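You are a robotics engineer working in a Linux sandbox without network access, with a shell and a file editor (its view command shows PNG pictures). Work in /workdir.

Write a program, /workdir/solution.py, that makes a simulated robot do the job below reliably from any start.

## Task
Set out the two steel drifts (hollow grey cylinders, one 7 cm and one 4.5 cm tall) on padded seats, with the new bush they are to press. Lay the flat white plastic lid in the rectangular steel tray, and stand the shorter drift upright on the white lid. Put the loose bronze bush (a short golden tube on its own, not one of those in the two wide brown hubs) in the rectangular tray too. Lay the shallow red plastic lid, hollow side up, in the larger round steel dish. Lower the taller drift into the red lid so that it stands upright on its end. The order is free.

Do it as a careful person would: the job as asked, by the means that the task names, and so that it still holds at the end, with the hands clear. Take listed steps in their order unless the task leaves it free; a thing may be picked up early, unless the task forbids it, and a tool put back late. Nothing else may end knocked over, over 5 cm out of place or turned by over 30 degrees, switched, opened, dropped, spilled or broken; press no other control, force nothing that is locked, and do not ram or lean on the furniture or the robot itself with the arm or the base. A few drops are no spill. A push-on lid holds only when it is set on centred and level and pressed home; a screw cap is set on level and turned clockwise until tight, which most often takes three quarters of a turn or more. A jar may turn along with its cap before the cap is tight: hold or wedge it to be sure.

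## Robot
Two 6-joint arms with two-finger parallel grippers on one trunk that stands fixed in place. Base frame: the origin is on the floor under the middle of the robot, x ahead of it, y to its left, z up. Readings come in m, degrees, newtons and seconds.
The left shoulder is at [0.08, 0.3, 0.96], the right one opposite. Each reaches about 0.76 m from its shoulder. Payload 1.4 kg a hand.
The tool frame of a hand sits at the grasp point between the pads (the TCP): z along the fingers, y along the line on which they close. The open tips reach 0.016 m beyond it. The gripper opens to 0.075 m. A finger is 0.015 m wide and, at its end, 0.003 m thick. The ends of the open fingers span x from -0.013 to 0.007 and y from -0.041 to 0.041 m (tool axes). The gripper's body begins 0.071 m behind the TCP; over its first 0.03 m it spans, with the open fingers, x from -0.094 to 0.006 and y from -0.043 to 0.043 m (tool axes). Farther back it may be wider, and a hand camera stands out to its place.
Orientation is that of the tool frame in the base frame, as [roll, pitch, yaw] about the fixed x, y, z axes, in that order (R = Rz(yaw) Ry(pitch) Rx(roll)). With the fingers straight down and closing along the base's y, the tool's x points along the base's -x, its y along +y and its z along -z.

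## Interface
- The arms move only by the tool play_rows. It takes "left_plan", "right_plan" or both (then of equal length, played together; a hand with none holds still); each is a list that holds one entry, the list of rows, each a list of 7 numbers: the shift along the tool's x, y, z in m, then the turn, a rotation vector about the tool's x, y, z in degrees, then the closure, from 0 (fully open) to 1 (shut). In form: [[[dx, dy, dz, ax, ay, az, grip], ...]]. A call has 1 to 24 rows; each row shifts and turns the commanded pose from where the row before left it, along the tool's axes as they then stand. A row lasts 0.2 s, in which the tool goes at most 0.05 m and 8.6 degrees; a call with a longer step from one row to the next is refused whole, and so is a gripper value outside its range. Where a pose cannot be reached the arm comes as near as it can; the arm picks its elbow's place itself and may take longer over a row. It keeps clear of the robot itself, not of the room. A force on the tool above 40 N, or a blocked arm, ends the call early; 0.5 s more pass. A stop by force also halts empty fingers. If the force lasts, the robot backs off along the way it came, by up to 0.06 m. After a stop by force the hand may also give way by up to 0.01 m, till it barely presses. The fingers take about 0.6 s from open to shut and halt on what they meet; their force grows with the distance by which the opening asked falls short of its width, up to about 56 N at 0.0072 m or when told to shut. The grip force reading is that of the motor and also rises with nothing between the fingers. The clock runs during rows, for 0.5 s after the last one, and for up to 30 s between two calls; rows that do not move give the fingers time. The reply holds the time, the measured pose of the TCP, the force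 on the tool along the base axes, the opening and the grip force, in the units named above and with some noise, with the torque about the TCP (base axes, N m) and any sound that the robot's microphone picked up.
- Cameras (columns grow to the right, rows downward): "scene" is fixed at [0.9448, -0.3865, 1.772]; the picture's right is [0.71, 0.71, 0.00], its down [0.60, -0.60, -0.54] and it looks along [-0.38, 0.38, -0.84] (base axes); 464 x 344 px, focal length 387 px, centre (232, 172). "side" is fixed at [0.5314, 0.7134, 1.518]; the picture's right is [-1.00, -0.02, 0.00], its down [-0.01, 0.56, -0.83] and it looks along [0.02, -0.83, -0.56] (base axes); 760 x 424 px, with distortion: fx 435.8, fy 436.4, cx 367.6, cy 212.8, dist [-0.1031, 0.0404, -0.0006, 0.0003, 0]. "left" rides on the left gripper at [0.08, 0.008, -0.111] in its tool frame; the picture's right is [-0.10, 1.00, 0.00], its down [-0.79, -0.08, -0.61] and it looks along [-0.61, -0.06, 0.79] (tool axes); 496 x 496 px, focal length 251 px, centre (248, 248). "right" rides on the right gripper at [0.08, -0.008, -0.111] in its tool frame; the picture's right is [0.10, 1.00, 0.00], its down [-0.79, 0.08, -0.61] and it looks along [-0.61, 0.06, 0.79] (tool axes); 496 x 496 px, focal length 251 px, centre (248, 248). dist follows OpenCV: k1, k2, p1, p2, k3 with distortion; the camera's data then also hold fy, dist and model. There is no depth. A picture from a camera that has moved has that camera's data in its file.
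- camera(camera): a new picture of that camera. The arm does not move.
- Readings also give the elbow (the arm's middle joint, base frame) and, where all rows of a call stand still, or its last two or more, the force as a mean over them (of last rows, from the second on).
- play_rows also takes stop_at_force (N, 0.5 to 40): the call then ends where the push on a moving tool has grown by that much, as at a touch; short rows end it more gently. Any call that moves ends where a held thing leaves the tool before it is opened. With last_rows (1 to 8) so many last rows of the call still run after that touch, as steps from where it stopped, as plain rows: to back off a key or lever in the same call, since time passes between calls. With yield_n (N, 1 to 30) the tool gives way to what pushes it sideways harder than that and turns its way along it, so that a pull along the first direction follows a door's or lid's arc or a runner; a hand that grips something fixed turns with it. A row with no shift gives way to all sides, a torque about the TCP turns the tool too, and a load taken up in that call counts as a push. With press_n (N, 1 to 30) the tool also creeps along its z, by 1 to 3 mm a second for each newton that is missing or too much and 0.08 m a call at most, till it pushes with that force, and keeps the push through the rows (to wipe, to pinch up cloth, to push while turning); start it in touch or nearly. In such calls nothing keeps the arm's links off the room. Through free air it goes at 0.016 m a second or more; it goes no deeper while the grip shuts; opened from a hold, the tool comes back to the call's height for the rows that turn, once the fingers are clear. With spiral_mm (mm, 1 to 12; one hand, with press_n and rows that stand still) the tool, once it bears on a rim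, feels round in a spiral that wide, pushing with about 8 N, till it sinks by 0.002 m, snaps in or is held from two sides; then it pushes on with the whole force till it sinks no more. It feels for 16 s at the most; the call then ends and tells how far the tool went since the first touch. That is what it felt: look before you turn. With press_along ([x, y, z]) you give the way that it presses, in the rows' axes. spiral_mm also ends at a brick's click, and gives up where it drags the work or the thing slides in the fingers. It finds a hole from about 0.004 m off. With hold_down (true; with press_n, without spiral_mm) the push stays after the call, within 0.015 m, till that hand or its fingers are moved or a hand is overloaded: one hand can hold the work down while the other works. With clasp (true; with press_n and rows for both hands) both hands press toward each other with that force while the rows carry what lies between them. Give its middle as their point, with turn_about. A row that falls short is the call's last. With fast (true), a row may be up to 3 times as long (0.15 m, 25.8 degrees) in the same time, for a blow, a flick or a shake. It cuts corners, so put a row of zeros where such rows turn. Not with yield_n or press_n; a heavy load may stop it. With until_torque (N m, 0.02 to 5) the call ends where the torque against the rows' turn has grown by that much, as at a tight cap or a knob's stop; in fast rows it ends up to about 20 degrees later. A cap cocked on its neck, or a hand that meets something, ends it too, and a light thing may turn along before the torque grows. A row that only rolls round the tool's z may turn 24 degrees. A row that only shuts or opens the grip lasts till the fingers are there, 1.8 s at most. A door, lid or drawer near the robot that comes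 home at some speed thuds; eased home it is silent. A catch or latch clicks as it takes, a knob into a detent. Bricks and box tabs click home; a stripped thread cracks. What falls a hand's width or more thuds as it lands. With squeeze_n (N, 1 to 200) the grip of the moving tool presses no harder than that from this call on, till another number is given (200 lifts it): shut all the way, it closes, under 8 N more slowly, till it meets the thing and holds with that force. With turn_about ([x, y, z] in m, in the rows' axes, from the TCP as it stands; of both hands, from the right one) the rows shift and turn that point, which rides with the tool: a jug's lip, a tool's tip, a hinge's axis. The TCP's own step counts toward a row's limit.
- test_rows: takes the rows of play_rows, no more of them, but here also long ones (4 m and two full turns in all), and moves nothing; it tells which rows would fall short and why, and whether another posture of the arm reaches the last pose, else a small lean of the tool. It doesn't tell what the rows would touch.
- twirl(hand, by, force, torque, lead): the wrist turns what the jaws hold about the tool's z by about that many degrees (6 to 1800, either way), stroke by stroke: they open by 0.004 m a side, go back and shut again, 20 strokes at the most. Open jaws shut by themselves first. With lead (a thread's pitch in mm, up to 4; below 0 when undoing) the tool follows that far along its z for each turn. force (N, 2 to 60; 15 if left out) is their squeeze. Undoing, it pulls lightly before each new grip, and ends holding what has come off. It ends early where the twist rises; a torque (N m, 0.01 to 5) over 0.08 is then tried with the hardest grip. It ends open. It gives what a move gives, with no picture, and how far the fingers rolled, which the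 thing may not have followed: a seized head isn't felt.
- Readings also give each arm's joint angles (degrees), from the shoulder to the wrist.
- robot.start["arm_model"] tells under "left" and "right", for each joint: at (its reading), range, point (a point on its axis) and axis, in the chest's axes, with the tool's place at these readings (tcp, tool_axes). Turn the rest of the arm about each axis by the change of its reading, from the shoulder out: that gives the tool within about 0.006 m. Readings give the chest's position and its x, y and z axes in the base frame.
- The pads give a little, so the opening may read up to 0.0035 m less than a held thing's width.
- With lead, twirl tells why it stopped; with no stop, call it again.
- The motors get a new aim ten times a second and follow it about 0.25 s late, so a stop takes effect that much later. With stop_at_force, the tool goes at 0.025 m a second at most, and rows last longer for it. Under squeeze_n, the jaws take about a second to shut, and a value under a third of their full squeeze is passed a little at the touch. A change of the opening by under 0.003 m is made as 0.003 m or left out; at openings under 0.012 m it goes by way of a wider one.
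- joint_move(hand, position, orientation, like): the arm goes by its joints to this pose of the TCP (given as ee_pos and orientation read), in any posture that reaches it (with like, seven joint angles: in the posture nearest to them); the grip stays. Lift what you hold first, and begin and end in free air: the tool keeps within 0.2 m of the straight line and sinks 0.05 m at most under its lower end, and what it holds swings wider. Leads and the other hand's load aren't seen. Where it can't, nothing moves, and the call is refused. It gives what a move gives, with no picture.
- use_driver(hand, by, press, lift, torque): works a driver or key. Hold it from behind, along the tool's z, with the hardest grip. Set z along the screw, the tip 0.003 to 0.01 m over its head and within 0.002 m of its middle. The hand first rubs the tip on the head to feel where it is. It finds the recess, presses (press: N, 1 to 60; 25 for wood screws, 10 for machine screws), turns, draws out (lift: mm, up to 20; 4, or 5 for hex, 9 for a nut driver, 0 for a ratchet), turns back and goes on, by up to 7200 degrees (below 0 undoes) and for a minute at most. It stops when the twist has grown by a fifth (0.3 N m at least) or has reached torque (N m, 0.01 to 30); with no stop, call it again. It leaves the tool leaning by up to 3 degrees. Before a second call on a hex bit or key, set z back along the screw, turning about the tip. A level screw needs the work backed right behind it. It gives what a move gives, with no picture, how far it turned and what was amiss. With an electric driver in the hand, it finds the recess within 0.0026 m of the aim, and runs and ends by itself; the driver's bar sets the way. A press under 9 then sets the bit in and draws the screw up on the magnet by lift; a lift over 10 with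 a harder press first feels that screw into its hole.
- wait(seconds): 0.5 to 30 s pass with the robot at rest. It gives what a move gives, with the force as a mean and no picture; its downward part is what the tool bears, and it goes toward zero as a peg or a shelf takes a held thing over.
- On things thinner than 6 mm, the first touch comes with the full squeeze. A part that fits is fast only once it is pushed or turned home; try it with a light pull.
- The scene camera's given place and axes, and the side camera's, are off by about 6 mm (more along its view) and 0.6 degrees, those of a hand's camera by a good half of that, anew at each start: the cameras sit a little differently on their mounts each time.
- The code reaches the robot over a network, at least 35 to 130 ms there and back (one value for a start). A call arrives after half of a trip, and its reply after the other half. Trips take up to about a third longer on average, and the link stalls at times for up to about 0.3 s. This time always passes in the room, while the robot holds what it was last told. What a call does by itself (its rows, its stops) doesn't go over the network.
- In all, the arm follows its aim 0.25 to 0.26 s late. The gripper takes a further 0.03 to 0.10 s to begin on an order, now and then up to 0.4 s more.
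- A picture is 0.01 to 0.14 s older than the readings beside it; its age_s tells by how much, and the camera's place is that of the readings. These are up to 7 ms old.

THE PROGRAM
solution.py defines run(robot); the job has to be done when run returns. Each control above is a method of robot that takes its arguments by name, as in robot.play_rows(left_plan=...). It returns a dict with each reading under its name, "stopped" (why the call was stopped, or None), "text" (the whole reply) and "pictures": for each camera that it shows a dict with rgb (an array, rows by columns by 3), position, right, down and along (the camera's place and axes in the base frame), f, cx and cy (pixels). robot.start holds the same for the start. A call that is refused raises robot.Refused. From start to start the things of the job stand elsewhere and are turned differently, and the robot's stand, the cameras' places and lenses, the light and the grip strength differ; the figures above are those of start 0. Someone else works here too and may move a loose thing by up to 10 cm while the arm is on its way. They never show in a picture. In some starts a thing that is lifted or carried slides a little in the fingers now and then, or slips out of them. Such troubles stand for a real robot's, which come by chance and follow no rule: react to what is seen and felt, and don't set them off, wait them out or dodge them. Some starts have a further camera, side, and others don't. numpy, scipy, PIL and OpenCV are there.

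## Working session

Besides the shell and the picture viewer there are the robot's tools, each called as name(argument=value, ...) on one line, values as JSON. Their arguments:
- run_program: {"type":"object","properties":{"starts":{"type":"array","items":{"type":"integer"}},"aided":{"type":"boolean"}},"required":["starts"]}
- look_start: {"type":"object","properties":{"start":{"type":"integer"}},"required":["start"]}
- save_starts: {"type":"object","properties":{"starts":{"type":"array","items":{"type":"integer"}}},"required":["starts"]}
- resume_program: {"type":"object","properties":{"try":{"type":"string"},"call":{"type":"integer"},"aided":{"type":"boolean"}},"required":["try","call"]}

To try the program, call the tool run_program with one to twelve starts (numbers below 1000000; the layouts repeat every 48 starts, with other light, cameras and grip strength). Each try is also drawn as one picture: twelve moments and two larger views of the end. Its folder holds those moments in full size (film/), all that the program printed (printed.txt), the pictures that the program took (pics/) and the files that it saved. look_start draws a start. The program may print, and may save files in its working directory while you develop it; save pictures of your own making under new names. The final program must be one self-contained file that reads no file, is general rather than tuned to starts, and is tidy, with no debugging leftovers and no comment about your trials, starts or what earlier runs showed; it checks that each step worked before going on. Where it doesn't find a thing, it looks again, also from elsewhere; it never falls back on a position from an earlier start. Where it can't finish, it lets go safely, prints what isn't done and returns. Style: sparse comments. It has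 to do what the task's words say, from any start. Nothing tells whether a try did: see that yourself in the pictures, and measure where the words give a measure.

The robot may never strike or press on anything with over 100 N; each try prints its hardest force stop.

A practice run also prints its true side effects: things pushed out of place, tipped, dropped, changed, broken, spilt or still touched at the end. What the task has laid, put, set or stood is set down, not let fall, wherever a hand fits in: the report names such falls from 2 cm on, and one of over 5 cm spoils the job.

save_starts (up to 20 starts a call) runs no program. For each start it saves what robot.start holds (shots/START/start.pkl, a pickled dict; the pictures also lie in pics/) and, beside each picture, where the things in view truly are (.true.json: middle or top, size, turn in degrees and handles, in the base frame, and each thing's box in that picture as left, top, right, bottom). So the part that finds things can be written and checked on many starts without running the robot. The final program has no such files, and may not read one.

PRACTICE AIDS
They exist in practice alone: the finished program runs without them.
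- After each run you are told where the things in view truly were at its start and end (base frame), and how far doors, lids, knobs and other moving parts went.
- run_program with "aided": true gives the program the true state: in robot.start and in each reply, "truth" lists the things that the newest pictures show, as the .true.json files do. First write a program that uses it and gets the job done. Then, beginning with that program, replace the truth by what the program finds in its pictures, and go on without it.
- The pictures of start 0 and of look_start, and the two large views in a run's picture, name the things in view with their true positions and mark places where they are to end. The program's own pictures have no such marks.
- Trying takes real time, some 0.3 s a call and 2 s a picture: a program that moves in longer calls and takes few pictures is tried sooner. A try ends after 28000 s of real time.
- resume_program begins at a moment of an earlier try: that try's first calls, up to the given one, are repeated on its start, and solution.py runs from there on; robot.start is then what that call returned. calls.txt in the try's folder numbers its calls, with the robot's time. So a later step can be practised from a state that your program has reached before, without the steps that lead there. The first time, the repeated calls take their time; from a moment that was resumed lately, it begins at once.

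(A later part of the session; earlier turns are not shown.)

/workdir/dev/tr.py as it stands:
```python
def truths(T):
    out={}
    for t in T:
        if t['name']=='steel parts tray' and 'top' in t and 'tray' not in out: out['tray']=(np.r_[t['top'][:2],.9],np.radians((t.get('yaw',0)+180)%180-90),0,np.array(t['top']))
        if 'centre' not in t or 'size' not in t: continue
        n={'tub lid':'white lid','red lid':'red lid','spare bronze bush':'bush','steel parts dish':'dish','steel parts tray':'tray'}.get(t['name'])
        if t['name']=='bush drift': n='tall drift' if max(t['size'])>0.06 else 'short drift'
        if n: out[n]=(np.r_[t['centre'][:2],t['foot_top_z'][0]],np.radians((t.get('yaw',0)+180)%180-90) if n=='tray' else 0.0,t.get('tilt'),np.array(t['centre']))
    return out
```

run_program(starts=[35,37,38,39,40,41,42,43,44,45,46,47], aided=true)

```text
start 35: the program ran to its end; ended at 616 s after 259 calls; force stops 0; side effects: drift tipped; picture: runs/025_start35/film.png
truly, at the start (base frame, m): tub lid middle [0.532, -0.274, 0.902], turned -179.0 degrees; steel parts tray top [0.68, -0.13, 0.902], turned -90.0 degrees; bush drift middle [0.524, -0.019, 0.922], turned -46.0 degrees; spare bronze bush middle [0.54, -0.13, 0.91], turned -90.0 degrees; red lid middle [0.532, 0.313, 0.906], turned -42.0 degrees; dish top [0.68, 0.09, 0.914], turned -90.0 degrees; bush drift middle [0.55, 0.066, 0.935], turned 128.0 degrees; red lid top [0.532, 0.313, 0.904], turned -42.0 degrees; hex key middle [0.654, -0.484, 0.902], turned -175.0 degrees; steel parts tray middle [0.68, -0.13, 0.928], turned -90.0 degrees; steel parts dish middle [0.68, 0.09, 0.921], turned -90.0 degrees; ring pliers middle [0.794, -0.478, 0.906], turned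 -90.0 degrees; pliers handle middle [0.781, -0.526, 0.906], turned to -0.0 degrees (shut 0.0, open 24.0); funnel middle [0.83, 0.19, 0.962], turned -90.0 degrees
truly, at the end (base frame, m): tub lid middle [0.7, -0.097, 0.906], turned 166.0 degrees; steel parts tray top [0.68, -0.13, 0.902], turned -90.0 degrees; bush drift middle [0.702, -0.087, 0.931], turned -57.0 degrees; spare bronze bush middle [0.68, -0.163, 0.914], turned -102.0 degrees; red lid middle [0.682, 0.086, 0.92], turned -63.0 degrees; dish top [0.68, 0.09, 0.914], turned -90.0 degrees; bush drift middle [0.716, 0.092, 0.945], turned 118.0 degrees; red lid top [0.682, 0.086, 0.918], turned -63.0 degrees; hex key middle [0.654, -0.484, 0.902], turned -175.0 degrees; steel parts tray middle [0.68, -0.13, 0.928], turned -90.0 degrees; steel parts dish middle [0.68, 0.09, 0.921], turned -90.0 degrees
truly, parts that move: pliers handle turns from 0 (shut) to 24 (open) degrees: -0 at the start, -0 to -0 on the way, -0 at the end; test key slides from 0 (shut) to 2 (open) mm: -0 at the start, -0 to -0 on the way, -0 at the end; tester on key slides from 0 (shut) to 2 (open) mm: -0 at the start, -0 to -0 on the way, -0 at the end
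Setback: the left hand was stopped.
pending ['tall drift']

start 37: the program ran to its end; ended at 326 s after 218 calls; force stops 0; side effects: none; picture: runs/025_start37/film.png
truly, at the start (base frame, m): tub lid middle [0.534, -0.276, 0.902], turned -2.0 degrees; steel parts tray top [0.68, -0.18, 0.902], turned -90.0 degrees; bush drift middle [0.506, -0.025, 0.922], turned -136.0 degrees; spare bronze bush middle [0.54, -0.18, 0.91], turned -90.0 degrees; red lid middle [0.603, 0.246, 0.906], turned -46.0 degrees; dish top [0.68, 0.04, 0.914], turned -90.0 degrees; bush drift middle [0.632, 0.145, 0.935], turned 175.0 degrees; red lid top [0.603, 0.246, 0.904], turned -46.0 degrees; steel parts tray middle [0.68, -0.18, 0.928], turned -90.0 degrees; steel parts dish middle [0.68, 0.04, 0.921], turned -90.0 degrees; ring pliers middle [0.794, -0.528, 0.906], turned -90.0 degrees
truly, at the end (base frame, m): tub lid middle [0.699, -0.148, 0.906], turned -7.0 degrees; steel parts tray top [0.68, -0.18, 0.902], turned -90.0 degrees; bush drift middle [0.707, -0.148, 0.931], turned -154.0 degrees; spare bronze bush middle [0.695, -0.221, 0.914], turned -109.0 degrees; red lid middle [0.686, 0.037, 0.92], turned -63.0 degrees; dish top [0.68, 0.04, 0.914], turned -90.0 degrees; bush drift middle [0.692, 0.033, 0.953], turned 173.0 degrees; red lid top [0.686, 0.037, 0.918], turned -63.0 degrees; steel parts tray middle [0.68, -0.18, 0.928], turned -90.0 degrees; hex key middle [0.654, -0.534, 0.902], turned -175.0 degrees; steel parts dish middle [0.68, 0.04, 0.921], turned -90.0 degrees
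truly, parts that move: pliers handle turns from 0 (shut) to 24 (open) degrees: -0 at the start, -0 to -0 on the way, -0 at the end; test key slides from 0 (shut) to 2 (open) mm: -0 at the start, -0 to -0 on the way, -0 at the end; tester on key slides from 0 (shut) to 2 (open) mm: -0 at the start, -0 to -0 on the way, -0 at the end; bath heat key slides from 0 (shut) to 2 (open) mm: -0 at the start, -0 to -0 on the way, -0 at the end; bath start key slides from 0 (shut) to 2 (open) mm: -0 at the start, -0 to -0 on the way, -0 at the end
pending []

start 38: the program ran to its end; ended at 330 s after 202 calls; force stops 0; side effects: none; picture: runs/025_start38/film.png
truly, at the start (base frame, m): tub lid middle [0.531, -0.283, 0.902], turned 108.0 degrees; steel parts tray top [0.68, -0.13, 0.902], turned -90.0 degrees; bush drift middle [0.546, -0.003, 0.922], turned -50.0 degrees; spare bronze bush middle [0.54, -0.13, 0.91], turned -90.0 degrees; red lid middle [0.641, 0.313, 0.906], turned -132.0 degrees; dish top [0.68, 0.09, 0.914], turned -90.0 degrees; bush drift middle [0.525, 0.059, 0.935], turned -114.0 degrees; red lid top [0.641, 0.313, 0.904], turned -132.0 degrees; hex key middle [0.654, -0.484, 0.902], turned -175.0 degrees; steel parts dish middle [0.68, 0.09, 0.921], turned -90.0 degrees; clutch drum middle [0.671, -0.809, 0.94], turned -90.0 degrees; ring pliers middle [0.794, -0.478, 0.906], turned -90.0 degrees; pliers handle middle [0.781, -0.526, 0.906], turned to -0.0 degrees (shut 0.0, open 24.0); funnel middle [0.83, 0.19, 0.962], turned -90.0 degrees; shift solenoid middle [0.722, -0.71, 1.011], turned -158.0 degrees
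truly, at the end (base frame, m): tub lid middle [0.697, -0.094, 0.906], turned 78.0 degrees; steel parts tray top [0.68, -0.13, 0.902], turned -90.0 degrees; bush drift middle [0.702, -0.086, 0.931], turned -87.0 degrees; spare bronze bush middle [0.671, -0.161, 0.914], turned -104.0 degrees; red lid middle [0.684, 0.085, 0.92], turned -152.0 degrees; dish top [0.68, 0.09, 0.914], turned -90.0 degrees; bush drift middle [0.691, 0.084, 0.953], turned -106.0 degrees; red lid top [0.684, 0.085, 0.918], turned -152.0 degrees; hex key middle [0.654, -0.484, 0.902], turned -175.0 degrees; steel parts dish middle [0.68, 0.09, 0.921], turned -90.0 degrees
truly, parts that move: pliers handle turns from 0 (shut) to 24 (open) degrees: -0 at the start, -0 to -0 on the way, -0 at the end; test key slides from 0 (shut) to 2 (open) mm: -0 at the start, -0 to -0 on the way, -0 at the end; tester on key slides from 0 (shut) to 2 (open) mm: -0 at the start, -0 to -0 on the way, -0 at the end; bath heat key slides from 0 (shut) to 2 (open) mm: -0 at the start, -0 to -0 on the way, -0 at the end; bath start key slides from 0 (shut) to 2 (open) mm: -0 at the start, -0 to -0 on the way, -0 at the end; pump hub bush slides from 0 (shut) to 15 (open) mm: 0 at the start, 0 to 0 on the way, 0 at the end
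pending []

start 39: the program ran to its end; ended at 372 s after 222 calls; force stops 0; side effects: none; picture: runs/025_start39/film.png
truly, at the start (base frame, m): tub lid middle [0.533, -0.339, 0.902], turned -169.0 degrees; steel parts tray top [0.68, -0.18, 0.902], turned -90.0 degrees; bush drift middle [0.516, -0.09, 0.922], turned -64.0 degrees; spare bronze bush middle [0.54, -0.18, 0.91], turned -90.0 degrees; red lid middle [0.631, 0.2, 0.906], turned -98.0 degrees; dish top [0.68, 0.04, 0.914], turned -90.0 degrees; bush drift middle [0.526, 0.099, 0.935], turned -123.0 degrees; red lid top [0.631, 0.2, 0.904], turned -98.0 degrees; hex key middle [0.654, -0.534, 0.902], turned -175.0 degrees; steel parts dish middle [0.68, 0.04, 0.921], turned -90.0 degrees
truly, at the end (base frame, m): tub lid middle [0.7, -0.151, 0.906], turned -160.0 degrees; steel parts tray top [0.68, -0.18, 0.902], turned -90.0 degrees; bush drift middle [0.713, -0.136, 0.931], turned -65.0 degrees; spare bronze bush middle [0.68, -0.21, 0.914], turned -106.0 degrees; red lid middle [0.682, 0.041, 0.92], turned -136.0 degrees; dish top [0.68, 0.04, 0.914], turned -90.0 degrees; bush drift middle [0.684, 0.044, 0.953], turned -127.0 degrees; red lid top [0.682, 0.041, 0.918], turned -136.0 degrees; hex key middle [0.654, -0.534, 0.902], turned -175.0 degrees; steel parts dish middle [0.68, 0.04, 0.921], turned -90.0 degrees
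truly, parts that move: pliers handle turns from 0 (shut) to 24 (open) degrees: -0 at the start, -0 to -0 on the way, -0 at the end; tester on key slides from 0 (shut) to 2 (open) mm: -0 at the start, -0 to -0 on the way, -0 at the end; test key slides from 0 (shut) to 2 (open) mm: -0 at the start, -0 to -0 on the way, -0 at the end; bath heat key slides from 0 (shut) to 2 (open) mm: -0 at the start, -0 to -0 on the way, -0 at the end; bath start key slides from 0 (shut) to 2 (open) mm: -0 at the start, -0 to -0 on the way, -0 at the end
Setback: the bush is not where it was.
pending []

start 40: the program ran to its end; ended at 327 s after 212 calls; force stops 0; side effects: none; picture: runs/025_start40/film.png
truly, at the start (base frame, m): tub lid middle [0.53, -0.211, 0.902], turned 136.0 degrees; steel parts tray top [0.68, -0.08, 0.902], turned -90.0 degrees; bush drift middle [0.529, 0.03, 0.922], turned -106.0 degrees; spare bronze bush middle [0.54, -0.08, 0.91], turned -90.0 degrees; red lid middle [0.575, 0.352, 0.906], turned 167.0 degrees; dish top [0.649, 0.215, 0.914], turned 93.0 degrees; bush drift middle [0.523, 0.189, 0.935], turned -136.0 degrees; red lid top [0.575, 0.352, 0.904], turned 167.0 degrees; steel parts dish middle [0.649, 0.215, 0.921], turned 93.0 degrees; hex key middle [0.654, -0.434, 0.902], turned -175.0 degrees; steel parts tray middle [0.68, -0.08, 0.928], turned -90.0 degrees; ring pliers middle [0.794, -0.428, 0.906], turned -90.0 degrees; pliers handle middle [0.781, -0.476, 0.906], turned to -0.0 degrees (shut 0.0, open 24.0); funnel middle [0.83, 0.24, 0.962], turned -90.0 degrees
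truly, at the end (base frame, m): tub lid middle [0.703, -0.046, 0.906], turned 178.0 degrees; steel parts tray top [0.682, -0.079, 0.902], turned -90.0 degrees; bush drift middle [0.701, -0.039, 0.931], turned -115.0 degrees; spare bronze bush middle [0.686, -0.113, 0.914], turned -113.0 degrees; red lid middle [0.657, 0.213, 0.92], turned 149.0 degrees; dish top [0.649, 0.215, 0.914], turned 93.0 degrees; bush drift middle [0.662, 0.214, 0.953], turned -135.0 degrees; red lid top [0.657, 0.213, 0.918], turned 149.0 degrees; steel parts dish middle [0.649, 0.215, 0.921], turned 93.0 degrees; hex key middle [0.654, -0.434, 0.902], turned -175.0 degrees; steel parts tray middle [0.682, -0.079, 0.928], turned -90.0 degrees
truly, parts that move: pliers handle turns from 0 (shut) to 24 (open) degrees: -0 at the start, -0 to -0 on the way, -0 at the end; test key slides from 0 (shut) to 2 (open) mm: -0 at the start, -0 to -0 on the way, -0 at the end; tester on key slides from 0 (shut) to 2 (open) mm: -0 at the start, -0 to -0 on the way, -0 at the end; bath heat key slides from 0 (shut) to 2 (open) mm: -0 at the start, -0 to -0 on the way, -0 at the end; bath start key slides from 0 (shut) to 2 (open) mm: -0 at the start, -0 to -0 on the way, -0 at the end
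pending []

start 41: the program ran to its end; ended at 328 s after 207 calls; force stops 0; side effects: none; picture: runs/025_start41/film.png
truly, at the start (base frame, m): tub lid middle [0.587, -0.258, 0.902], turned 94.0 degrees; steel parts tray top [0.73, -0.13, 0.902], turned -90.0 degrees; bush drift middle [0.577, -0.072, 0.922], turned -63.0 degrees; spare bronze bush middle [0.59, -0.13, 0.91], turned -90.0 degrees; red lid middle [0.732, 0.244, 0.906], turned 168.0 degrees; dish top [0.707, 0.065, 0.914], turned 86.0 degrees; bush drift middle [0.57, 0.054, 0.935], turned -113.0 degrees; red lid top [0.732, 0.244, 0.904], turned 168.0 degrees; hex key middle [0.704, -0.484, 0.902], turned -175.0 degrees; steel parts tray middle [0.73, -0.13, 0.928], turned -90.0 degrees; steel parts dish middle [0.707, 0.065, 0.921], turned 86.0 degrees
truly, at the end (base frame, m): tub lid middle [0.75, -0.102, 0.906], turned 95.0 degrees; steel parts tray top [0.73, -0.13, 0.902], turned -90.0 degrees; bush drift middle [0.739, -0.099, 0.931], turned -71.0 degrees; spare bronze bush middle [0.717, -0.162, 0.914], turned -113.0 degrees; red lid middle [0.708, 0.062, 0.92], turned 153.0 degrees; dish top [0.707, 0.065, 0.914], turned 86.0 degrees; bush drift middle [0.712, 0.062, 0.953], turned -107.0 degrees; red lid top [0.708, 0.062, 0.918], turned 153.0 degrees; hex key middle [0.704, -0.484, 0.902], turned -175.0 degrees; steel parts tray middle [0.73, -0.13, 0.928], turned -90.0 degrees; steel parts dish middle [0.707, 0.065, 0.921], turned 86.0 degrees
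truly, parts that move: pliers handle turns from 0 (shut) to 24 (open) degrees: -0 at the start, -0 to -0 on the way, -0 at the end; test key slides from 0 (shut) to 2 (open) mm: -0 at the start, -0 to -0 on the way, -0 at the end; tester on key slides from 0 (shut) to 2 (open) mm: -0 at the start, -0 to -0 on the way, -0 at the end; bath heat key slides from 0 (shut) to 2 (open) mm: -0 at the start, -0 to -0 on the way, -0 at the end
pending []

start 42: the program ran to its end; ended at 325 s after 205 calls; force stops 0; side effects: none; picture: runs/025_start42/film.png
truly, at the start (base frame, m): tub lid middle [0.533, -0.263, 0.902], turned 102.0 degrees; steel parts tray top [0.68, -0.13, 0.902], turned -90.0 degrees; bush drift middle [0.513, 0.1, 0.922], turned 58.0 degrees; spare bronze bush middle [0.54, -0.13, 0.91], turned -90.0 degrees; red lid middle [0.682, 0.261, 0.906], turned -112.0 degrees; dish top [0.68, 0.09, 0.914], turned -90.0 degrees; bush drift middle [0.566, 0.038, 0.935], turned -113.0 degrees; red lid top [0.682, 0.261, 0.904], turned -112.0 degrees; hex key middle [0.654, -0.484, 0.902], turned -175.0 degrees; steel parts tray middle [0.68, -0.13, 0.928], turned -90.0 degrees; steel parts dish middle [0.68, 0.09, 0.921], turned -90.0 degrees; ring pliers middle [0.794, -0.478, 0.906], turned -90.0 degrees; funnel middle [0.83, 0.19, 0.962], turned -90.0 degrees; pliers handle middle [0.781, -0.526, 0.906], turned to -0.0 degrees (shut 0.0, open 24.0)
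truly, at the end (base frame, m): tub lid middle [0.701, -0.098, 0.906], turned 107.0 degrees; steel parts tray top [0.68, -0.13, 0.902], turned -90.0 degrees; bush drift middle [0.702, -0.101, 0.931], turned 35.0 degrees; spare bronze bush middle [0.669, -0.161, 0.914], turned -103.0 degrees; red lid middle [0.685, 0.086, 0.92], turned -127.0 degrees; dish top [0.68, 0.09, 0.914], turned -90.0 degrees; bush drift middle [0.689, 0.086, 0.953], turned -105.0 degrees; red lid top [0.685, 0.086, 0.918], turned -127.0 degrees; hex key middle [0.654, -0.484, 0.902], turned -175.0 degrees; steel parts tray middle [0.68, -0.13, 0.928], turned -90.0 degrees; steel parts dish middle [0.68, 0.09, 0.921], turned -90.0 degrees
truly, parts that move: pliers handle turns from 0 (shut) to 24 (open) degrees: -0 at the start, -0 to -0 on the way, -0 at the end; test key slides from 0 (shut) to 2 (open) mm: -0 at the start, -0 to -0 on the way, -0 at the end; tester on key slides from 0 (shut) to 2 (open) mm: -0 at the start, -0 to -0 on the way, -0 at the end; bath heat key slides from 0 (shut) to 2 (open) mm: -0 at the start, -0 to -0 on the way, -0 at the end; bath start key slides from 0 (shut) to 2 (open) mm: -0 at the start, -0 to -0 on the way, -0 at the end
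pending []

start 43: the program ran to its end; ended at 354 s after 229 calls; force stops 0; side effects: none; picture: runs/025_start43/film.png
truly, at the start (base frame, m): tub lid middle [0.535, -0.219, 0.902], turned -95.0 degrees; steel parts tray top [0.68, -0.13, 0.902], turned -90.0 degrees; bush drift middle [0.572, -0.084, 0.922], turned -178.0 degrees; spare bronze bush middle [0.54, -0.13, 0.91], turned -90.0 degrees; red lid middle [0.534, 0.186, 0.906], turned -25.0 degrees; dish top [0.68, 0.09, 0.914], turned -90.0 degrees; bush drift middle [0.536, 0.054, 0.935], turned 79.0 degrees; red lid top [0.534, 0.186, 0.904], turned -25.0 degrees; hex key middle [0.654, -0.484, 0.902], turned -175.0 degrees; steel parts tray middle [0.68, -0.13, 0.928], turned -90.0 degrees; steel parts dish middle [0.68, 0.09, 0.921], turned -90.0 degrees; ring pliers middle [0.794, -0.478, 0.906], turned -90.0 degrees; pliers handle middle [0.781, -0.526, 0.906], turned to -0.0 degrees (shut 0.0, open 24.0); funnel middle [0.83, 0.19, 0.962], turned -90.0 degrees
truly, at the end (base frame, m): tub lid middle [0.698, -0.106, 0.906], turned -74.0 degrees; steel parts tray top [0.68, -0.13, 0.902], turned -90.0 degrees; bush drift middle [0.703, -0.102, 0.931], turned 176.0 degrees; spare bronze bush middle [0.686, -0.174, 0.914], turned -119.0 degrees; red lid middle [0.691, 0.083, 0.92], turned -40.0 degrees; dish top [0.68, 0.09, 0.914], turned -90.0 degrees; bush drift middle [0.694, 0.082, 0.953], turned 86.0 degrees; red lid top [0.691, 0.083, 0.918], turned -40.0 degrees; hex key middle [0.654, -0.484, 0.902], turned -175.0 degrees; steel parts tray middle [0.68, -0.13, 0.928], turned -90.0 degrees; steel parts dish middle [0.68, 0.09, 0.921], turned -90.0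 degrees
truly, parts that move: pliers handle turns from 0 (shut) to 24 (open) degrees: -0 at the start, -0 to -0 on the way, -0 at the end; test key slides from 0 (shut) to 2 (open) mm: -0 at the start, -0 to -0 on the way, -0 at the end; tester on key slides from 0 (shut) to 2 (open) mm: -0 at the start, -0 to -0 on the way, -0 at the end
Setback: the white lid does not overhang enough.
pending []

start 44: the program ran to its end; ended at 319 s after 203 calls; force stops 0; side effects: none; picture: runs/025_start44/film.png
truly, at the start (base frame, m): tub lid middle [0.538, -0.263, 0.902], turned -4.0 degrees; steel parts tray top [0.68, -0.13, 0.902], turned -90.0 degrees; bush drift middle [0.5, -0.015, 0.922], turned 2.0 degrees; spare bronze bush middle [0.54, -0.13, 0.91], turned -90.0 degrees; red lid middle [0.643, 0.243, 0.906], turned 136.0 degrees; dish top [0.676, 0.098, 0.914], turned -177.0 degrees; bush drift middle [0.564, -0.028, 0.935], turned 89.0 degrees; red lid top [0.643, 0.243, 0.904], turned 136.0 degrees; hex key middle [0.654, -0.484, 0.902], turned -175.0 degrees; steel parts tray middle [0.68, -0.13, 0.928], turned -90.0 degrees; steel parts dish middle [0.676, 0.098, 0.921], turned -177.0 degrees; ring pliers middle [0.794, -0.478, 0.906], turned -90.0 degrees; pliers handle middle [0.781, -0.526, 0.906], turned to -0.0 degrees (shut 0.0, open 24.0); funnel middle [0.83, 0.19, 0.962], turned -90.0 degrees
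truly, at the end (base frame, m): tub lid middle [0.701, -0.102, 0.906], turned -17.0 degrees; steel parts tray top [0.68, -0.13, 0.902], turned -90.0 degrees; bush drift middle [0.708, -0.096, 0.931], turned -13.0 degrees; spare bronze bush middle [0.67, -0.159, 0.914], turned -105.0 degrees; red lid middle [0.684, 0.096, 0.92], turned 126.0 degrees; dish top [0.676, 0.098, 0.914], turned -177.0 degrees; bush drift middle [0.686, 0.097, 0.953], turned 104.0 degrees; red lid top [0.684, 0.096, 0.918], turned 126.0 degrees; hex key middle [0.654, -0.484, 0.902], turned -175.0 degrees; steel parts tray middle [0.68, -0.13, 0.928], turned -90.0 degrees; steel parts dish middle [0.676, 0.098, 0.921], turned -177.0 degrees
truly, parts that move: pliers handle turns from 0 (shut) to 24 (open) degrees: -0 at the start, -0 to -0 on the way, -0 at the end; test key slides from 0 (shut) to 2 (open) mm: -0 at the start, -0 to -0 on the way, -0 at the end; tester on key slides from 0 (shut) to 2 (open) mm: -0 at the start, -0 to -0 on the way, -0 at the end; bath heat key slides from 0 (shut) to 2 (open) mm: -0 at the start, -0 to -0 on the way, -0 at the end
pending []

start 45: the program ran to its end; ended at 361 s after 213 calls; force stops 0; side effects: none; picture: runs/025_start45/film.png
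truly, at the start (base frame, m): tub lid middle [0.581, -0.239, 0.902], turned -56.0 degrees; steel parts tray top [0.73, -0.08, 0.902], turned -90.0 degrees; bush drift middle [0.598, 0.004, 0.922], turned -169.0 degrees; spare bronze bush middle [0.59, -0.08, 0.91], turned -90.0 degrees; red lid middle [0.591, 0.245, 0.906], turned -36.0 degrees; dish top [0.73, 0.14, 0.914], turned -90.0 degrees; bush drift middle [0.592, 0.083, 0.935], turned -92.0 degrees; red lid top [0.591, 0.245, 0.904], turned -36.0 degrees; hex key middle [0.704, -0.434, 0.902], turned -175.0 degrees; steel parts dish middle [0.73, 0.14, 0.921], turned -90.0 degrees; steel parts tray middle [0.73, -0.08, 0.928], turned -90.0 degrees; ring pliers middle [0.844, -0.428, 0.906], turned -90.0 degrees
truly, at the end (base frame, m): tub lid middle [0.751, -0.05, 0.906], turned -46.0 degrees; steel parts tray top [0.73, -0.08, 0.902], turned -90.0 degrees; bush drift middle [0.738, -0.051, 0.931], turned -169.0 degrees; spare bronze bush middle [0.719, -0.115, 0.914], turned -105.0 degrees; red lid middle [0.731, 0.14, 0.92], turned -43.0 degrees; dish top [0.73, 0.14, 0.914], turned -90.0 degrees; bush drift middle [0.737, 0.14, 0.953], turned -84.0 degrees; red lid top [0.731, 0.14, 0.918], turned -43.0 degrees; hex key middle [0.704, -0.434, 0.902], turned -175.0 degrees; steel parts dish middle [0.73, 0.14, 0.921], turned -90.0 degrees; steel parts tray middle [0.73, -0.08, 0.928], turned -90.0 degrees
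truly, parts that move: pliers handle turns from 0 (shut) to 24 (open) degrees: -0 at the start, -0 to -0 on the way, -0 at the end; test key slides from 0 (shut) to 2 (open) mm: -0 at the start, -0 to -0 on the way, -0 at the end; tester on key slides from 0 (shut) to 2 (open) mm: -0 at the start, -0 to -0 on the way, -0 at the end; bath heat key slides from 0 (shut) to 2 (open) mm: -0 at the start, -0 to -0 on the way, -0 at the end
pending []

start 46: the program ran to its end; ended at 339 s after 217 calls; force stops 0; side effects: none; picture: runs/025_start46/film.png
truly, at the start (base frame, m): tub lid middle [0.526, -0.119, 0.902], turned -170.0 degrees; steel parts tray top [0.68, -0.03, 0.902], turned -90.0 degrees; bush drift middle [0.507, 0.055, 0.922], turned 34.0 degrees; spare bronze bush middle [0.54, -0.03, 0.91], turned -90.0 degrees; red lid middle [0.519, 0.21, 0.906], turned -157.0 degrees; dish top [0.662, 0.207, 0.914], turned -83.0 degrees; bush drift middle [0.534, 0.125, 0.935], turned -167.0 degrees; red lid top [0.519, 0.21, 0.904], turned -157.0 degrees; hex key middle [0.654, -0.384, 0.902], turned -175.0 degrees; steel parts dish middle [0.662, 0.207, 0.921], turned -83.0 degrees; ring pliers middle [0.794, -0.378, 0.906], turned -90.0 degrees; steel parts tray middle [0.68, -0.03, 0.928], turned -90.0 degrees; pliers handle middle [0.781, -0.426, 0.906], turned to -0.0 degrees (shut 0.0, open 24.0); funnel middle [0.83, 0.29, 0.962], turned -90.0 degrees
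truly, at the end (base frame, m): tub lid middle [0.701, 0.0, 0.906], turned -157.0 degrees; steel parts tray top [0.68, -0.03, 0.902], turned -90.0 degrees; bush drift middle [0.694, -0.012, 0.931], turned 37.0 degrees; spare bronze bush middle [0.679, -0.06, 0.914], turned -98.0 degrees; red lid middle [0.666, 0.204, 0.92], turned -157.0 degrees; dish top [0.662, 0.207, 0.914], turned -83.0 degrees; bush drift middle [0.67, 0.206, 0.953], turned -157.0 degrees; red lid top [0.666, 0.204, 0.918], turned -157.0 degrees; hex key middle [0.654, -0.384, 0.902], turned -175.0 degrees; steel parts dish middle [0.662, 0.207, 0.921], turned -83.0 degrees; ring pliers middle [0.794, -0.378, 0.906], turned -90.0 degrees; steel parts tray middle [0.68, -0.03, 0.928], turned -90.0 degrees
truly, parts that move: pliers handle turns from 0 (shut) to 24 (open) degrees: -0 at the start, -0 to -0 on the way, -0 at the end; test key slides from 0 (shut) to 2 (open) mm: -0 at the start, -0 to -0 on the way, -0 at the end; tester on key slides from 0 (shut) to 2 (open) mm: -0 at the start, -0 to -0 on the way, -0 at the end
Setback: the bush is not where it was.
pending []

start 47: the program ran to its end; ended at 331 s after 203 calls; force stops 0; side effects: none; picture: runs/025_start47/film.png
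truly, at the start (base frame, m): tub lid middle [0.528, -0.274, 0.902], turned 6.0 degrees; steel parts tray top [0.68, -0.13, 0.902], turned -90.0 degrees; bush drift middle [0.508, -0.055, 0.922], turned -143.0 degrees; spare bronze bush middle [0.54, -0.13, 0.91], turned -90.0 degrees; red lid middle [0.66, 0.289, 0.906], turned -86.0 degrees; dish top [0.68, 0.09, 0.914], turned -90.0 degrees; bush drift middle [0.517, 0.085, 0.935], turned 135.0 degrees; red lid top [0.66, 0.289, 0.904], turned -86.0 degrees; steel parts dish middle [0.68, 0.09, 0.921], turned -90.0 degrees; ring pliers middle [0.794, -0.478, 0.906], turned -90.0 degrees; clutch drum middle [0.671, -0.809, 0.94], turned -90.0 degrees; funnel middle [0.83, 0.19, 0.962], turned -90.0 degrees; pliers handle middle [0.781, -0.526, 0.906], turned to -0.0 degrees (shut 0.0, open 24.0)
truly, at the end (base frame, m): tub lid middle [0.7, -0.1, 0.906], turned -12.0 degrees; steel parts tray top [0.679, -0.13, 0.902], turned -90.0 degrees; bush drift middle [0.706, -0.095, 0.931], turned -153.0 degrees; spare bronze bush middle [0.671, -0.161, 0.914], turned -104.0 degrees; red lid middle [0.684, 0.085, 0.92], turned -104.0 degrees; dish top [0.68, 0.09, 0.914], turned -90.0 degrees; bush drift middle [0.685, 0.087, 0.953], turned 142.0 degrees; red lid top [0.684, 0.085, 0.918], turned -104.0 degrees; steel parts dish middle [0.68, 0.09, 0.921], turned -90.0 degrees
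truly, parts that move: pliers handle turns from 0 (shut) to 24 (open) degrees: -0 at the start, -0 to -0 on the way, -0 at the end; test key slides from 0 (shut) to 2 (open) mm: -0 at the start, -0 to -0 on the way, -0 at the end; tester on key slides from 0 (shut) to 2 (open) mm: -0 at the start, -0 to -0 on the way, -0 at the end; bath heat key slides from 0 (shut) to 2 (open) mm: -0 at the start, -0 to -0 on the way, -0 at the end; bath start key slides from 0 (shut) to 2 (open) mm: -0 at the start, -0 to -0 on the way, -0 at the end
pending []
```

```bash
cd /workdir; ls; ls dev; wc -l src/*.py; cp -r src dev/src_v3; cat dev/mk.sh; cat dev/e10.py; cat dev/e11.py
```

```text
dev
pics
runs
shots
solution.py
src
start0
crop.py
dims.py
e1.py
e10.py
e11.py
e2.py
e3.py
e4.py
e5.py
e6.py
e7.py
e8.py
e9.py
fing.py
fing2.py
fric.py
geo.py
kin.py
load.py
m.png
mk.sh
mont.py
pm.py
posefit.py
replay.py
src_v1
src_v2
summ.py
t.py
tmp
tr.py
xl.py
xlib.py
   97 src/a_base.py
   82 src/b_view.py
  176 src/c_shapes.py
  298 src/d_world.py
   92 src/e_arm.py
  117 src/f_room.py
  314 src/g_plan.py
  148 src/h_find.py
  119 src/i_watch.py
  148 src/j_moves.py
  165 src/k_job.py
 1756 total
#!/bin/bash
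cd /workdir
cat src/[a-k]_*.py dev/tr.py dev/xl.py "$@" > solution.py
import builtins
def err(w,n):
    if n not in TRUTH or n not in w.level: return ''
    t=np.degrees(np.arccos(w.frame(n)[1][2,2].clip(-1,1))); T=TRUTH[n]
    return '(%.0f,%.0f)'%tuple((middle(n,w.frame(n))-T[3])[:2]*1e3)+('T%.0f/%s'%(t,T[2]) if t>5 or (T[2] or 0)>5 else '')
_watch=Watcher.watch
def watch(s,arm):
    o=_watch(s,arm); LOG[-1][2]['solo']=1; w=s.world; x=''
    if arm.holds and arm.holds.name in FRESH:
        n=arm.holds.name; p,R=arm.pose(); c=(TRUTH[n][3]-p)-R@(arm.holds.frame[0]+arm.holds.frame[1][:,2]*SHAPES[n][1]/2); x='held off %s tilt %s'%(np.round(c*1e3),TRUTH[n][2])
    say('   see',s.robot.n,' '.join('%s%.1f%s'%(k[:2],v,err(w,k)) for k,v in o.items()),'d',np.round((arm.pose()[0]-arm.read()[0])*1e3),x); return o
Watcher.watch=watch
_survey=Watcher.survey
def survey(s,v):
    _survey(s,v); w=s.world
    say('SURVEY',s.robot.n,' '.join('%s%.0f%s'%(k[:2],s.odds[k],err(w,k)) for k in w.level),'missing',[(k,TRUTH[k][3].tolist(),TRUTH[k][2]) for k in SHAPES if k not in w.level and k in TRUTH])
Watcher.survey=survey
def run(robot):
    r=Spy(robot); j=Job(r); J.append(j)
    try: j.work()
    finally: r.dump()
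    print('pending',j.pending())
# drop harness: DROPS = things that are let go once, at a random height/point of their carry
import zlib
_pr=Spy.play_rows; ST={}
def play_rows(s,**k):
    if 'rng' not in ST: ST['rng']=np.random.default_rng(zlib.crc32(s.start['pictures']['scene']['rgb'].tobytes())+SEED); ST['left']=list(DROPS)
    for side,a in J[0].arms.items():
        key=side+'_plan'
        if key in k and a.holds and a.holds.name in ST['left'] and ST.get('crossing') and len(k[key][0])>8:
            rows=k[key][0]; c=int(ST['rng'].uniform(*SHARE)*len(rows)); ST['left'].remove(a.holds.name)
            rows=[r[:6]+[0.0 if i>=c else r[6]] for i,r in enumerate(rows[:c+3])]+[[0.0]*7]*2
            r=_pr(s,**{key:[rows]}); r['stopped']='harness drop'; say('DROP',s.n,a.holds.name,np.round(r[side+'_ee_pos'],3))
            r[side+'_finger_gap']=0.0
            return r
    return _pr(s,**k)
Spy.play_rows=play_rows
_cross=Watcher.cross
def cross(s,arm,t):
    ST['crossing']=True
    try: _cross(s,arm,t)
    finally: ST['crossing']=False
Watcher.cross=cross
```

```bash
cd /workdir; ls runs/025_start35; cat runs/025_start35/out.txt
```

```text
calls.txt
film
film.png
log.pkl
out.txt
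pics
printed.txt
solution.py
SURVEY 10 tr23(-4,1) di12(-4,-2) re32(-2,-1) wh19(-2,-2) bu41(-4,-1) sh28(-3,-2) ta25(-3,-2) missing []
#10 OPTION white lid right seat_goal 0.0114 None None None
   see 13 tr3.8(-4,1) wh5.1(-1,1) d [-5. -1.  2.] 
   see 17 tr4.2(-4,1) wh8.6(-3,1) d [-5.  0.  1.] 
  bear_down #20 r [ 0.5725 -0.2723  0.9151] t42.3 err [2. 1. 5.] F [ 2. -0.  6.] gap 0.0501 0.1 slack 108/118
   see 26 tr2.8(-4,1) di1.8(-4,-2) wh9.2(-2,0) bu9.3(-4,-1) sh2.3(-3,-2) d [-5. -1.  2.] 
#26 pinch 0.0105 [ 0.455 -0.285  0.903] az15 t78
   see 30 tr3.1(-3,1) wh9.3(-3,1) d [-9. -0.  2.] 
  grasp #34 r [ 0.4572 -0.284   0.9135] t80.4 err [ 4.  0. 11.] F [-2.  1. -1.] gap 0.0042 35.4 slack 341/349
#35 plan white lid seat_goal 0.0094 [ 0.669 -0.103  0.957] az1 t52
   see 37 tr4.4(-4,1) d [-2. -5. -0.] held off [0. 3. 1.] tilt 39
#37 plan white lid seat_goal 0.0093 [ 0.668 -0.102  0.957] az2 t52
  bear_down #43 r [ 0.6705 -0.1008  0.9542] t52.6 err [2. 2. 5.] F [1. 0. 2.] gap 0.0042 35.6 slack 62/69
  release #44 r [ 0.67   -0.1008  0.9536] t52.4 err [2. 2. 4.] F [-2. -1.  0.] gap 0.0123 0.0 slack 62/69
   see 47 tr4.0(-5,0) wh6.4(-5,-1) d [-3. -6. -0.] 
SURVEY 55 tr19(-4,0) di13(-5,-2) re31(-3,-1) bu41(-3,-2) sh27(-4,-2) ta26(-4,-2) wh18(-3,0) missing []
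#55 OPTION bush right seat_goal 0.0113 [ 0.532 -0.134  0.924] az19 t43 0.0550 0.0280
   see 58 tr3.1(-4,0) di1.9(-5,-2) bu13.0(-3,-3) sh6.8(-4,-2) ta4.1(-4,-1) d [-7. -4.  4.] 
   see 62 tr2.2(-4,0) di3.0(-5,-2) bu9.3(-2,-3) sh3.8(-4,-2) ta2.7(-4,-1) d [-7. -4.  4.] 
  grasp #66 r [ 0.5352 -0.1319  0.9259] t43.8 err [2. 2. 2.] F [ 0. -1. -0.] gap 0.0264 22.6 slack 120/128
   see 69 tr1.6(-4,0) di3.3(-5,-2) sh2.8(-4,-2) ta1.1(-4,-1) d [-7. -4.  3.] held off [2. 3. 1.] tilt 1
#69 plan bush seat_goal 0.0103 [ 0.673 -0.166  0.931] az4 t49
   see 71 tr2.7(-4,0) d [-7. -3.  2.] held off [1. 3. 2.] tilt 5
#71 plan bush seat_goal 0.0103 [ 0.673 -0.166  0.931] az4 t49
   see 75 tr2.3(-4,0) d [-7. -3.  2.] held off [1. 3. 1.] tilt 5
  bear_down #80 r [ 0.675  -0.1654  0.9309] t49.7 err [2. 1. 6.] F [-7. -2.  1.] gap 0.0261 23.3 slack 24/33
  release #81 r [ 0.6751 -0.1654  0.9314] t49.8 err [2. 1. 7.] F [1. 0. 0.] gap 0.0351 0.0 slack 24/34
   see 83 tr3.2(-4,-0) wh3.1(-2,1) bu4.0(-5,-4) d [-5. -5.  2.] 
SURVEY 91 tr17(-2,0) di14(-3,-2) re31(-2,-1) sh25(-3,-2) ta27(-3,-1) wh16(-3,1) bu40(-4,-2) missing []
#91 OPTION short drift right seat_goal 0.0117 [ 0.517 -0.023  0.937] az31 t55 0.0750 0.0360
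   see 94 tr4.9(-2,0) di3.4(-3,-2) re9.5(-2,-1) sh6.6(-2,-1) ta3.9(-2,-1) d [-7. -5.  3.] 
   see 98 tr3.2(-2,0) di4.2(-3,-2) re11.3(-2,-0) sh1.1(-1,-2) ta2.4(-2,-1) d [-7. -4.  3.] 
  grasp #102 r [ 0.5204 -0.0228  0.9404] t55.5 err [2. 0. 3.] F [1. 0. 1.] gap 0.0345 58.9 slack 132/140
   see 106 tr3.5(-2,0) re11.8(-2,-0) ta3.3(-2,-1) d [-9. -5.  2.] held off [ 3.  4. -1.] tilt 1
#106 plan short drift seat_goal 0.0107 [ 0.691 -0.106  0.949] az18 t55
   see 108 tr1.6(-2,0) di2.8(-5,-1) wh3.4(-2,1) bu1.7(-4,-2) d [-8. -3.  1.] held off [ 0.  2. -0.] tilt 2
#108 plan short drift seat_goal 0.0107 [ 0.686 -0.093  0.949] az18 t55
   see 111 tr1.3(-2,0) di1.3(-5,-0) d [-8. -3.  0.] held off [ 1. -0. -0.] tilt 1
  bear_down #116 r [ 0.6959 -0.0892  0.9509] t58.7 err [10.  3. 14.] F [6. 2. 0.] gap 0.0342 59.1 slack 15/25
  release #117 r [ 0.6958 -0.0893  0.9505] t58.7 err [ 9.  3. 14.] F [1. 0. 0.] gap 0.0603 0.1 slack 16/25
   see 119 tr2.2(-2,1) di3.1(-5,-0) wh2.9(-5,-1) bu6.1(-5,-2) sh7.2(-2,-1) d [-7. -4.  2.] 
SURVEY 127 tr18(-1,0) di13(-3,-1) re32(-2,-0) ta25(-3,-1) wh11(-2,-0) bu41(-4,-2) sh25(-2,-1) missing []
#127 OPTION red lid left seat_goal 0.0102 [0.525 0.313 0.919] az2 t43 0.0750 0.0680
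   see 130 tr1.6(-1,0) di5.7(-3,-1) re10.3(-4,0) d [-5. -2.  1.] 
   see 133 tr0.7(-1,0) di7.6(-3,-1) re11.2(-3,1) d [-6. -1.  1.] 
  grasp #137 l [0.5265 0.3144 0.9206] t43.1 err [2. 1. 2.] F [1. 1. 3.] gap 0.0669 17.7 slack 156/161
   see 140 di6.8(-3,-1) d [-6. -0.  1.] held off [ 4.  1. -0.] tilt 0
#140 plan red lid seat_goal 0.0105 [0.673 0.09  0.939] az-19 t52
   see 142 tr6.1(-1,-2) di3.8(-3,-0) sh3.7(-2,-1) d [-4.  2. -2.] held off [ 1. -1.  3.] tilt 10
#142 plan red lid seat_goal 0.0105 [0.673 0.091 0.939] az-19 t52
   see 146 tr6.2(-1,-2) di3.5(-3,0) sh2.8(-2,-1) d [-5.  1. -3.] held off [ 2. -1.  2.] tilt 9
  bear_down #153 l [0.6775 0.09   0.932 ] t53.8 err [ 5. -1.  8.] F [-3.  1.  0.] gap 0.0669 17.7 slack 24/29
  release #154 l [0.6772 0.0898 0.9316] t53.7 err [ 4. -2.  7.] F [ 1. -1. -0.] gap 0.075 0.1 slack 23/29
   see 156 tr5.0(-0,-3) di5.0(-3,0) ta3.2(-2,-1) sh3.7(-2,-1) re6.7(-6,2) d [-5. -0. -2.] 
SURVEY 164 tr17(1,-0) di15(-2,-0) ta27(-3,-1) wh10(-2,1) bu42(-3,-2) sh24(-2,-1) re32(-4,-1) missing []
#164 OPTION tall drift left seat_goal 0.0117 [0.543 0.067 0.958] az-26 t55 0.0750 0.0320
   see 167 tr5.8(1,-0) di4.7(-2,-0) ta8.9(-2,-1) sh4.9(-2,-1) re6.1(-4,-0) d [-5.  1. -1.] 
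   see 172 tr6.0(1,-0) di5.4(-2,-0) ta6.3(-2,-1) sh3.6(-2,-0) re2.5(-4,-0) d [-5. -1. -1.] 
  grasp #176 l [0.546  0.0668 0.9611] t55.5 err [ 2. -1.  3.] F [-0. -0.  3.] gap 0.0315 58.9 slack 125/130
   see 180 tr3.8(1,-0) di5.7(-1,-0) re1.4(-4,-1) d [-5. -1. -3.] held off [ 3.  1. -1.] tilt 1
#180 plan tall drift seat_goal 0.0118 [0.677 0.086 0.979] az-19 t55
   see 182 tr3.8(2,-0) di4.2(-2,-1) sh4.8(-2,-0) re2.1(-4,-0) d [-9. -2. -8.] held off [ 30.   3. -25.] tilt 34
#182 plan tall drift seat_goal 0.0103 [0.677 0.086 0.979] az-19 t55
   STOP 183 stopped in row 1 (left hand): the held thing left the tool; the commanded pose is now the measured one
#183 SETBACK the left hand was stopped
SURVEY 200 tr22(1,1) di15(-1,0) wh13(-4,1) bu53(-2,-1) sh33(-2,-1) re23(-1,-1) missing [('tall drift', [0.716, 0.092, 0.945], 69)]
SURVEY 215 tr23(1,1) di15(-2,0) wh15(-3,1) bu60(-2,-1) sh38(-1,-1) re25(-2,-0) missing [('tall drift', [0.716, 0.092, 0.945], 69)]
#215 OPTION None None () -1.0000 None None None
SURVEY 229 tr22(1,2) di12(-0,-1) wh12(-2,2) bu43(-1,-0) sh31(-2,0) re20(-0,-1) missing [('tall drift', [0.716, 0.092, 0.945], 69)]
#229 OPTION None None () -1.0000 None None None
SURVEY 243 tr24(1,2) di12(0,1) wh12(-1,1) bu54(-3,0) sh40(-1,-0) re25(-1,-1) missing [('tall drift', [0.716, 0.092, 0.945], 69)]
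#243 OPTION None None () -1.0000 None None None
SURVEY 257 tr25(1,2) di15(-1,-0) wh13(0,1) bu50(-2,-0) sh32(-2,-0) re21(-1,-0) missing [('tall drift', [0.716, 0.092, 0.945], 69)]
#257 OPTION None None () -1.0000 None None None
```

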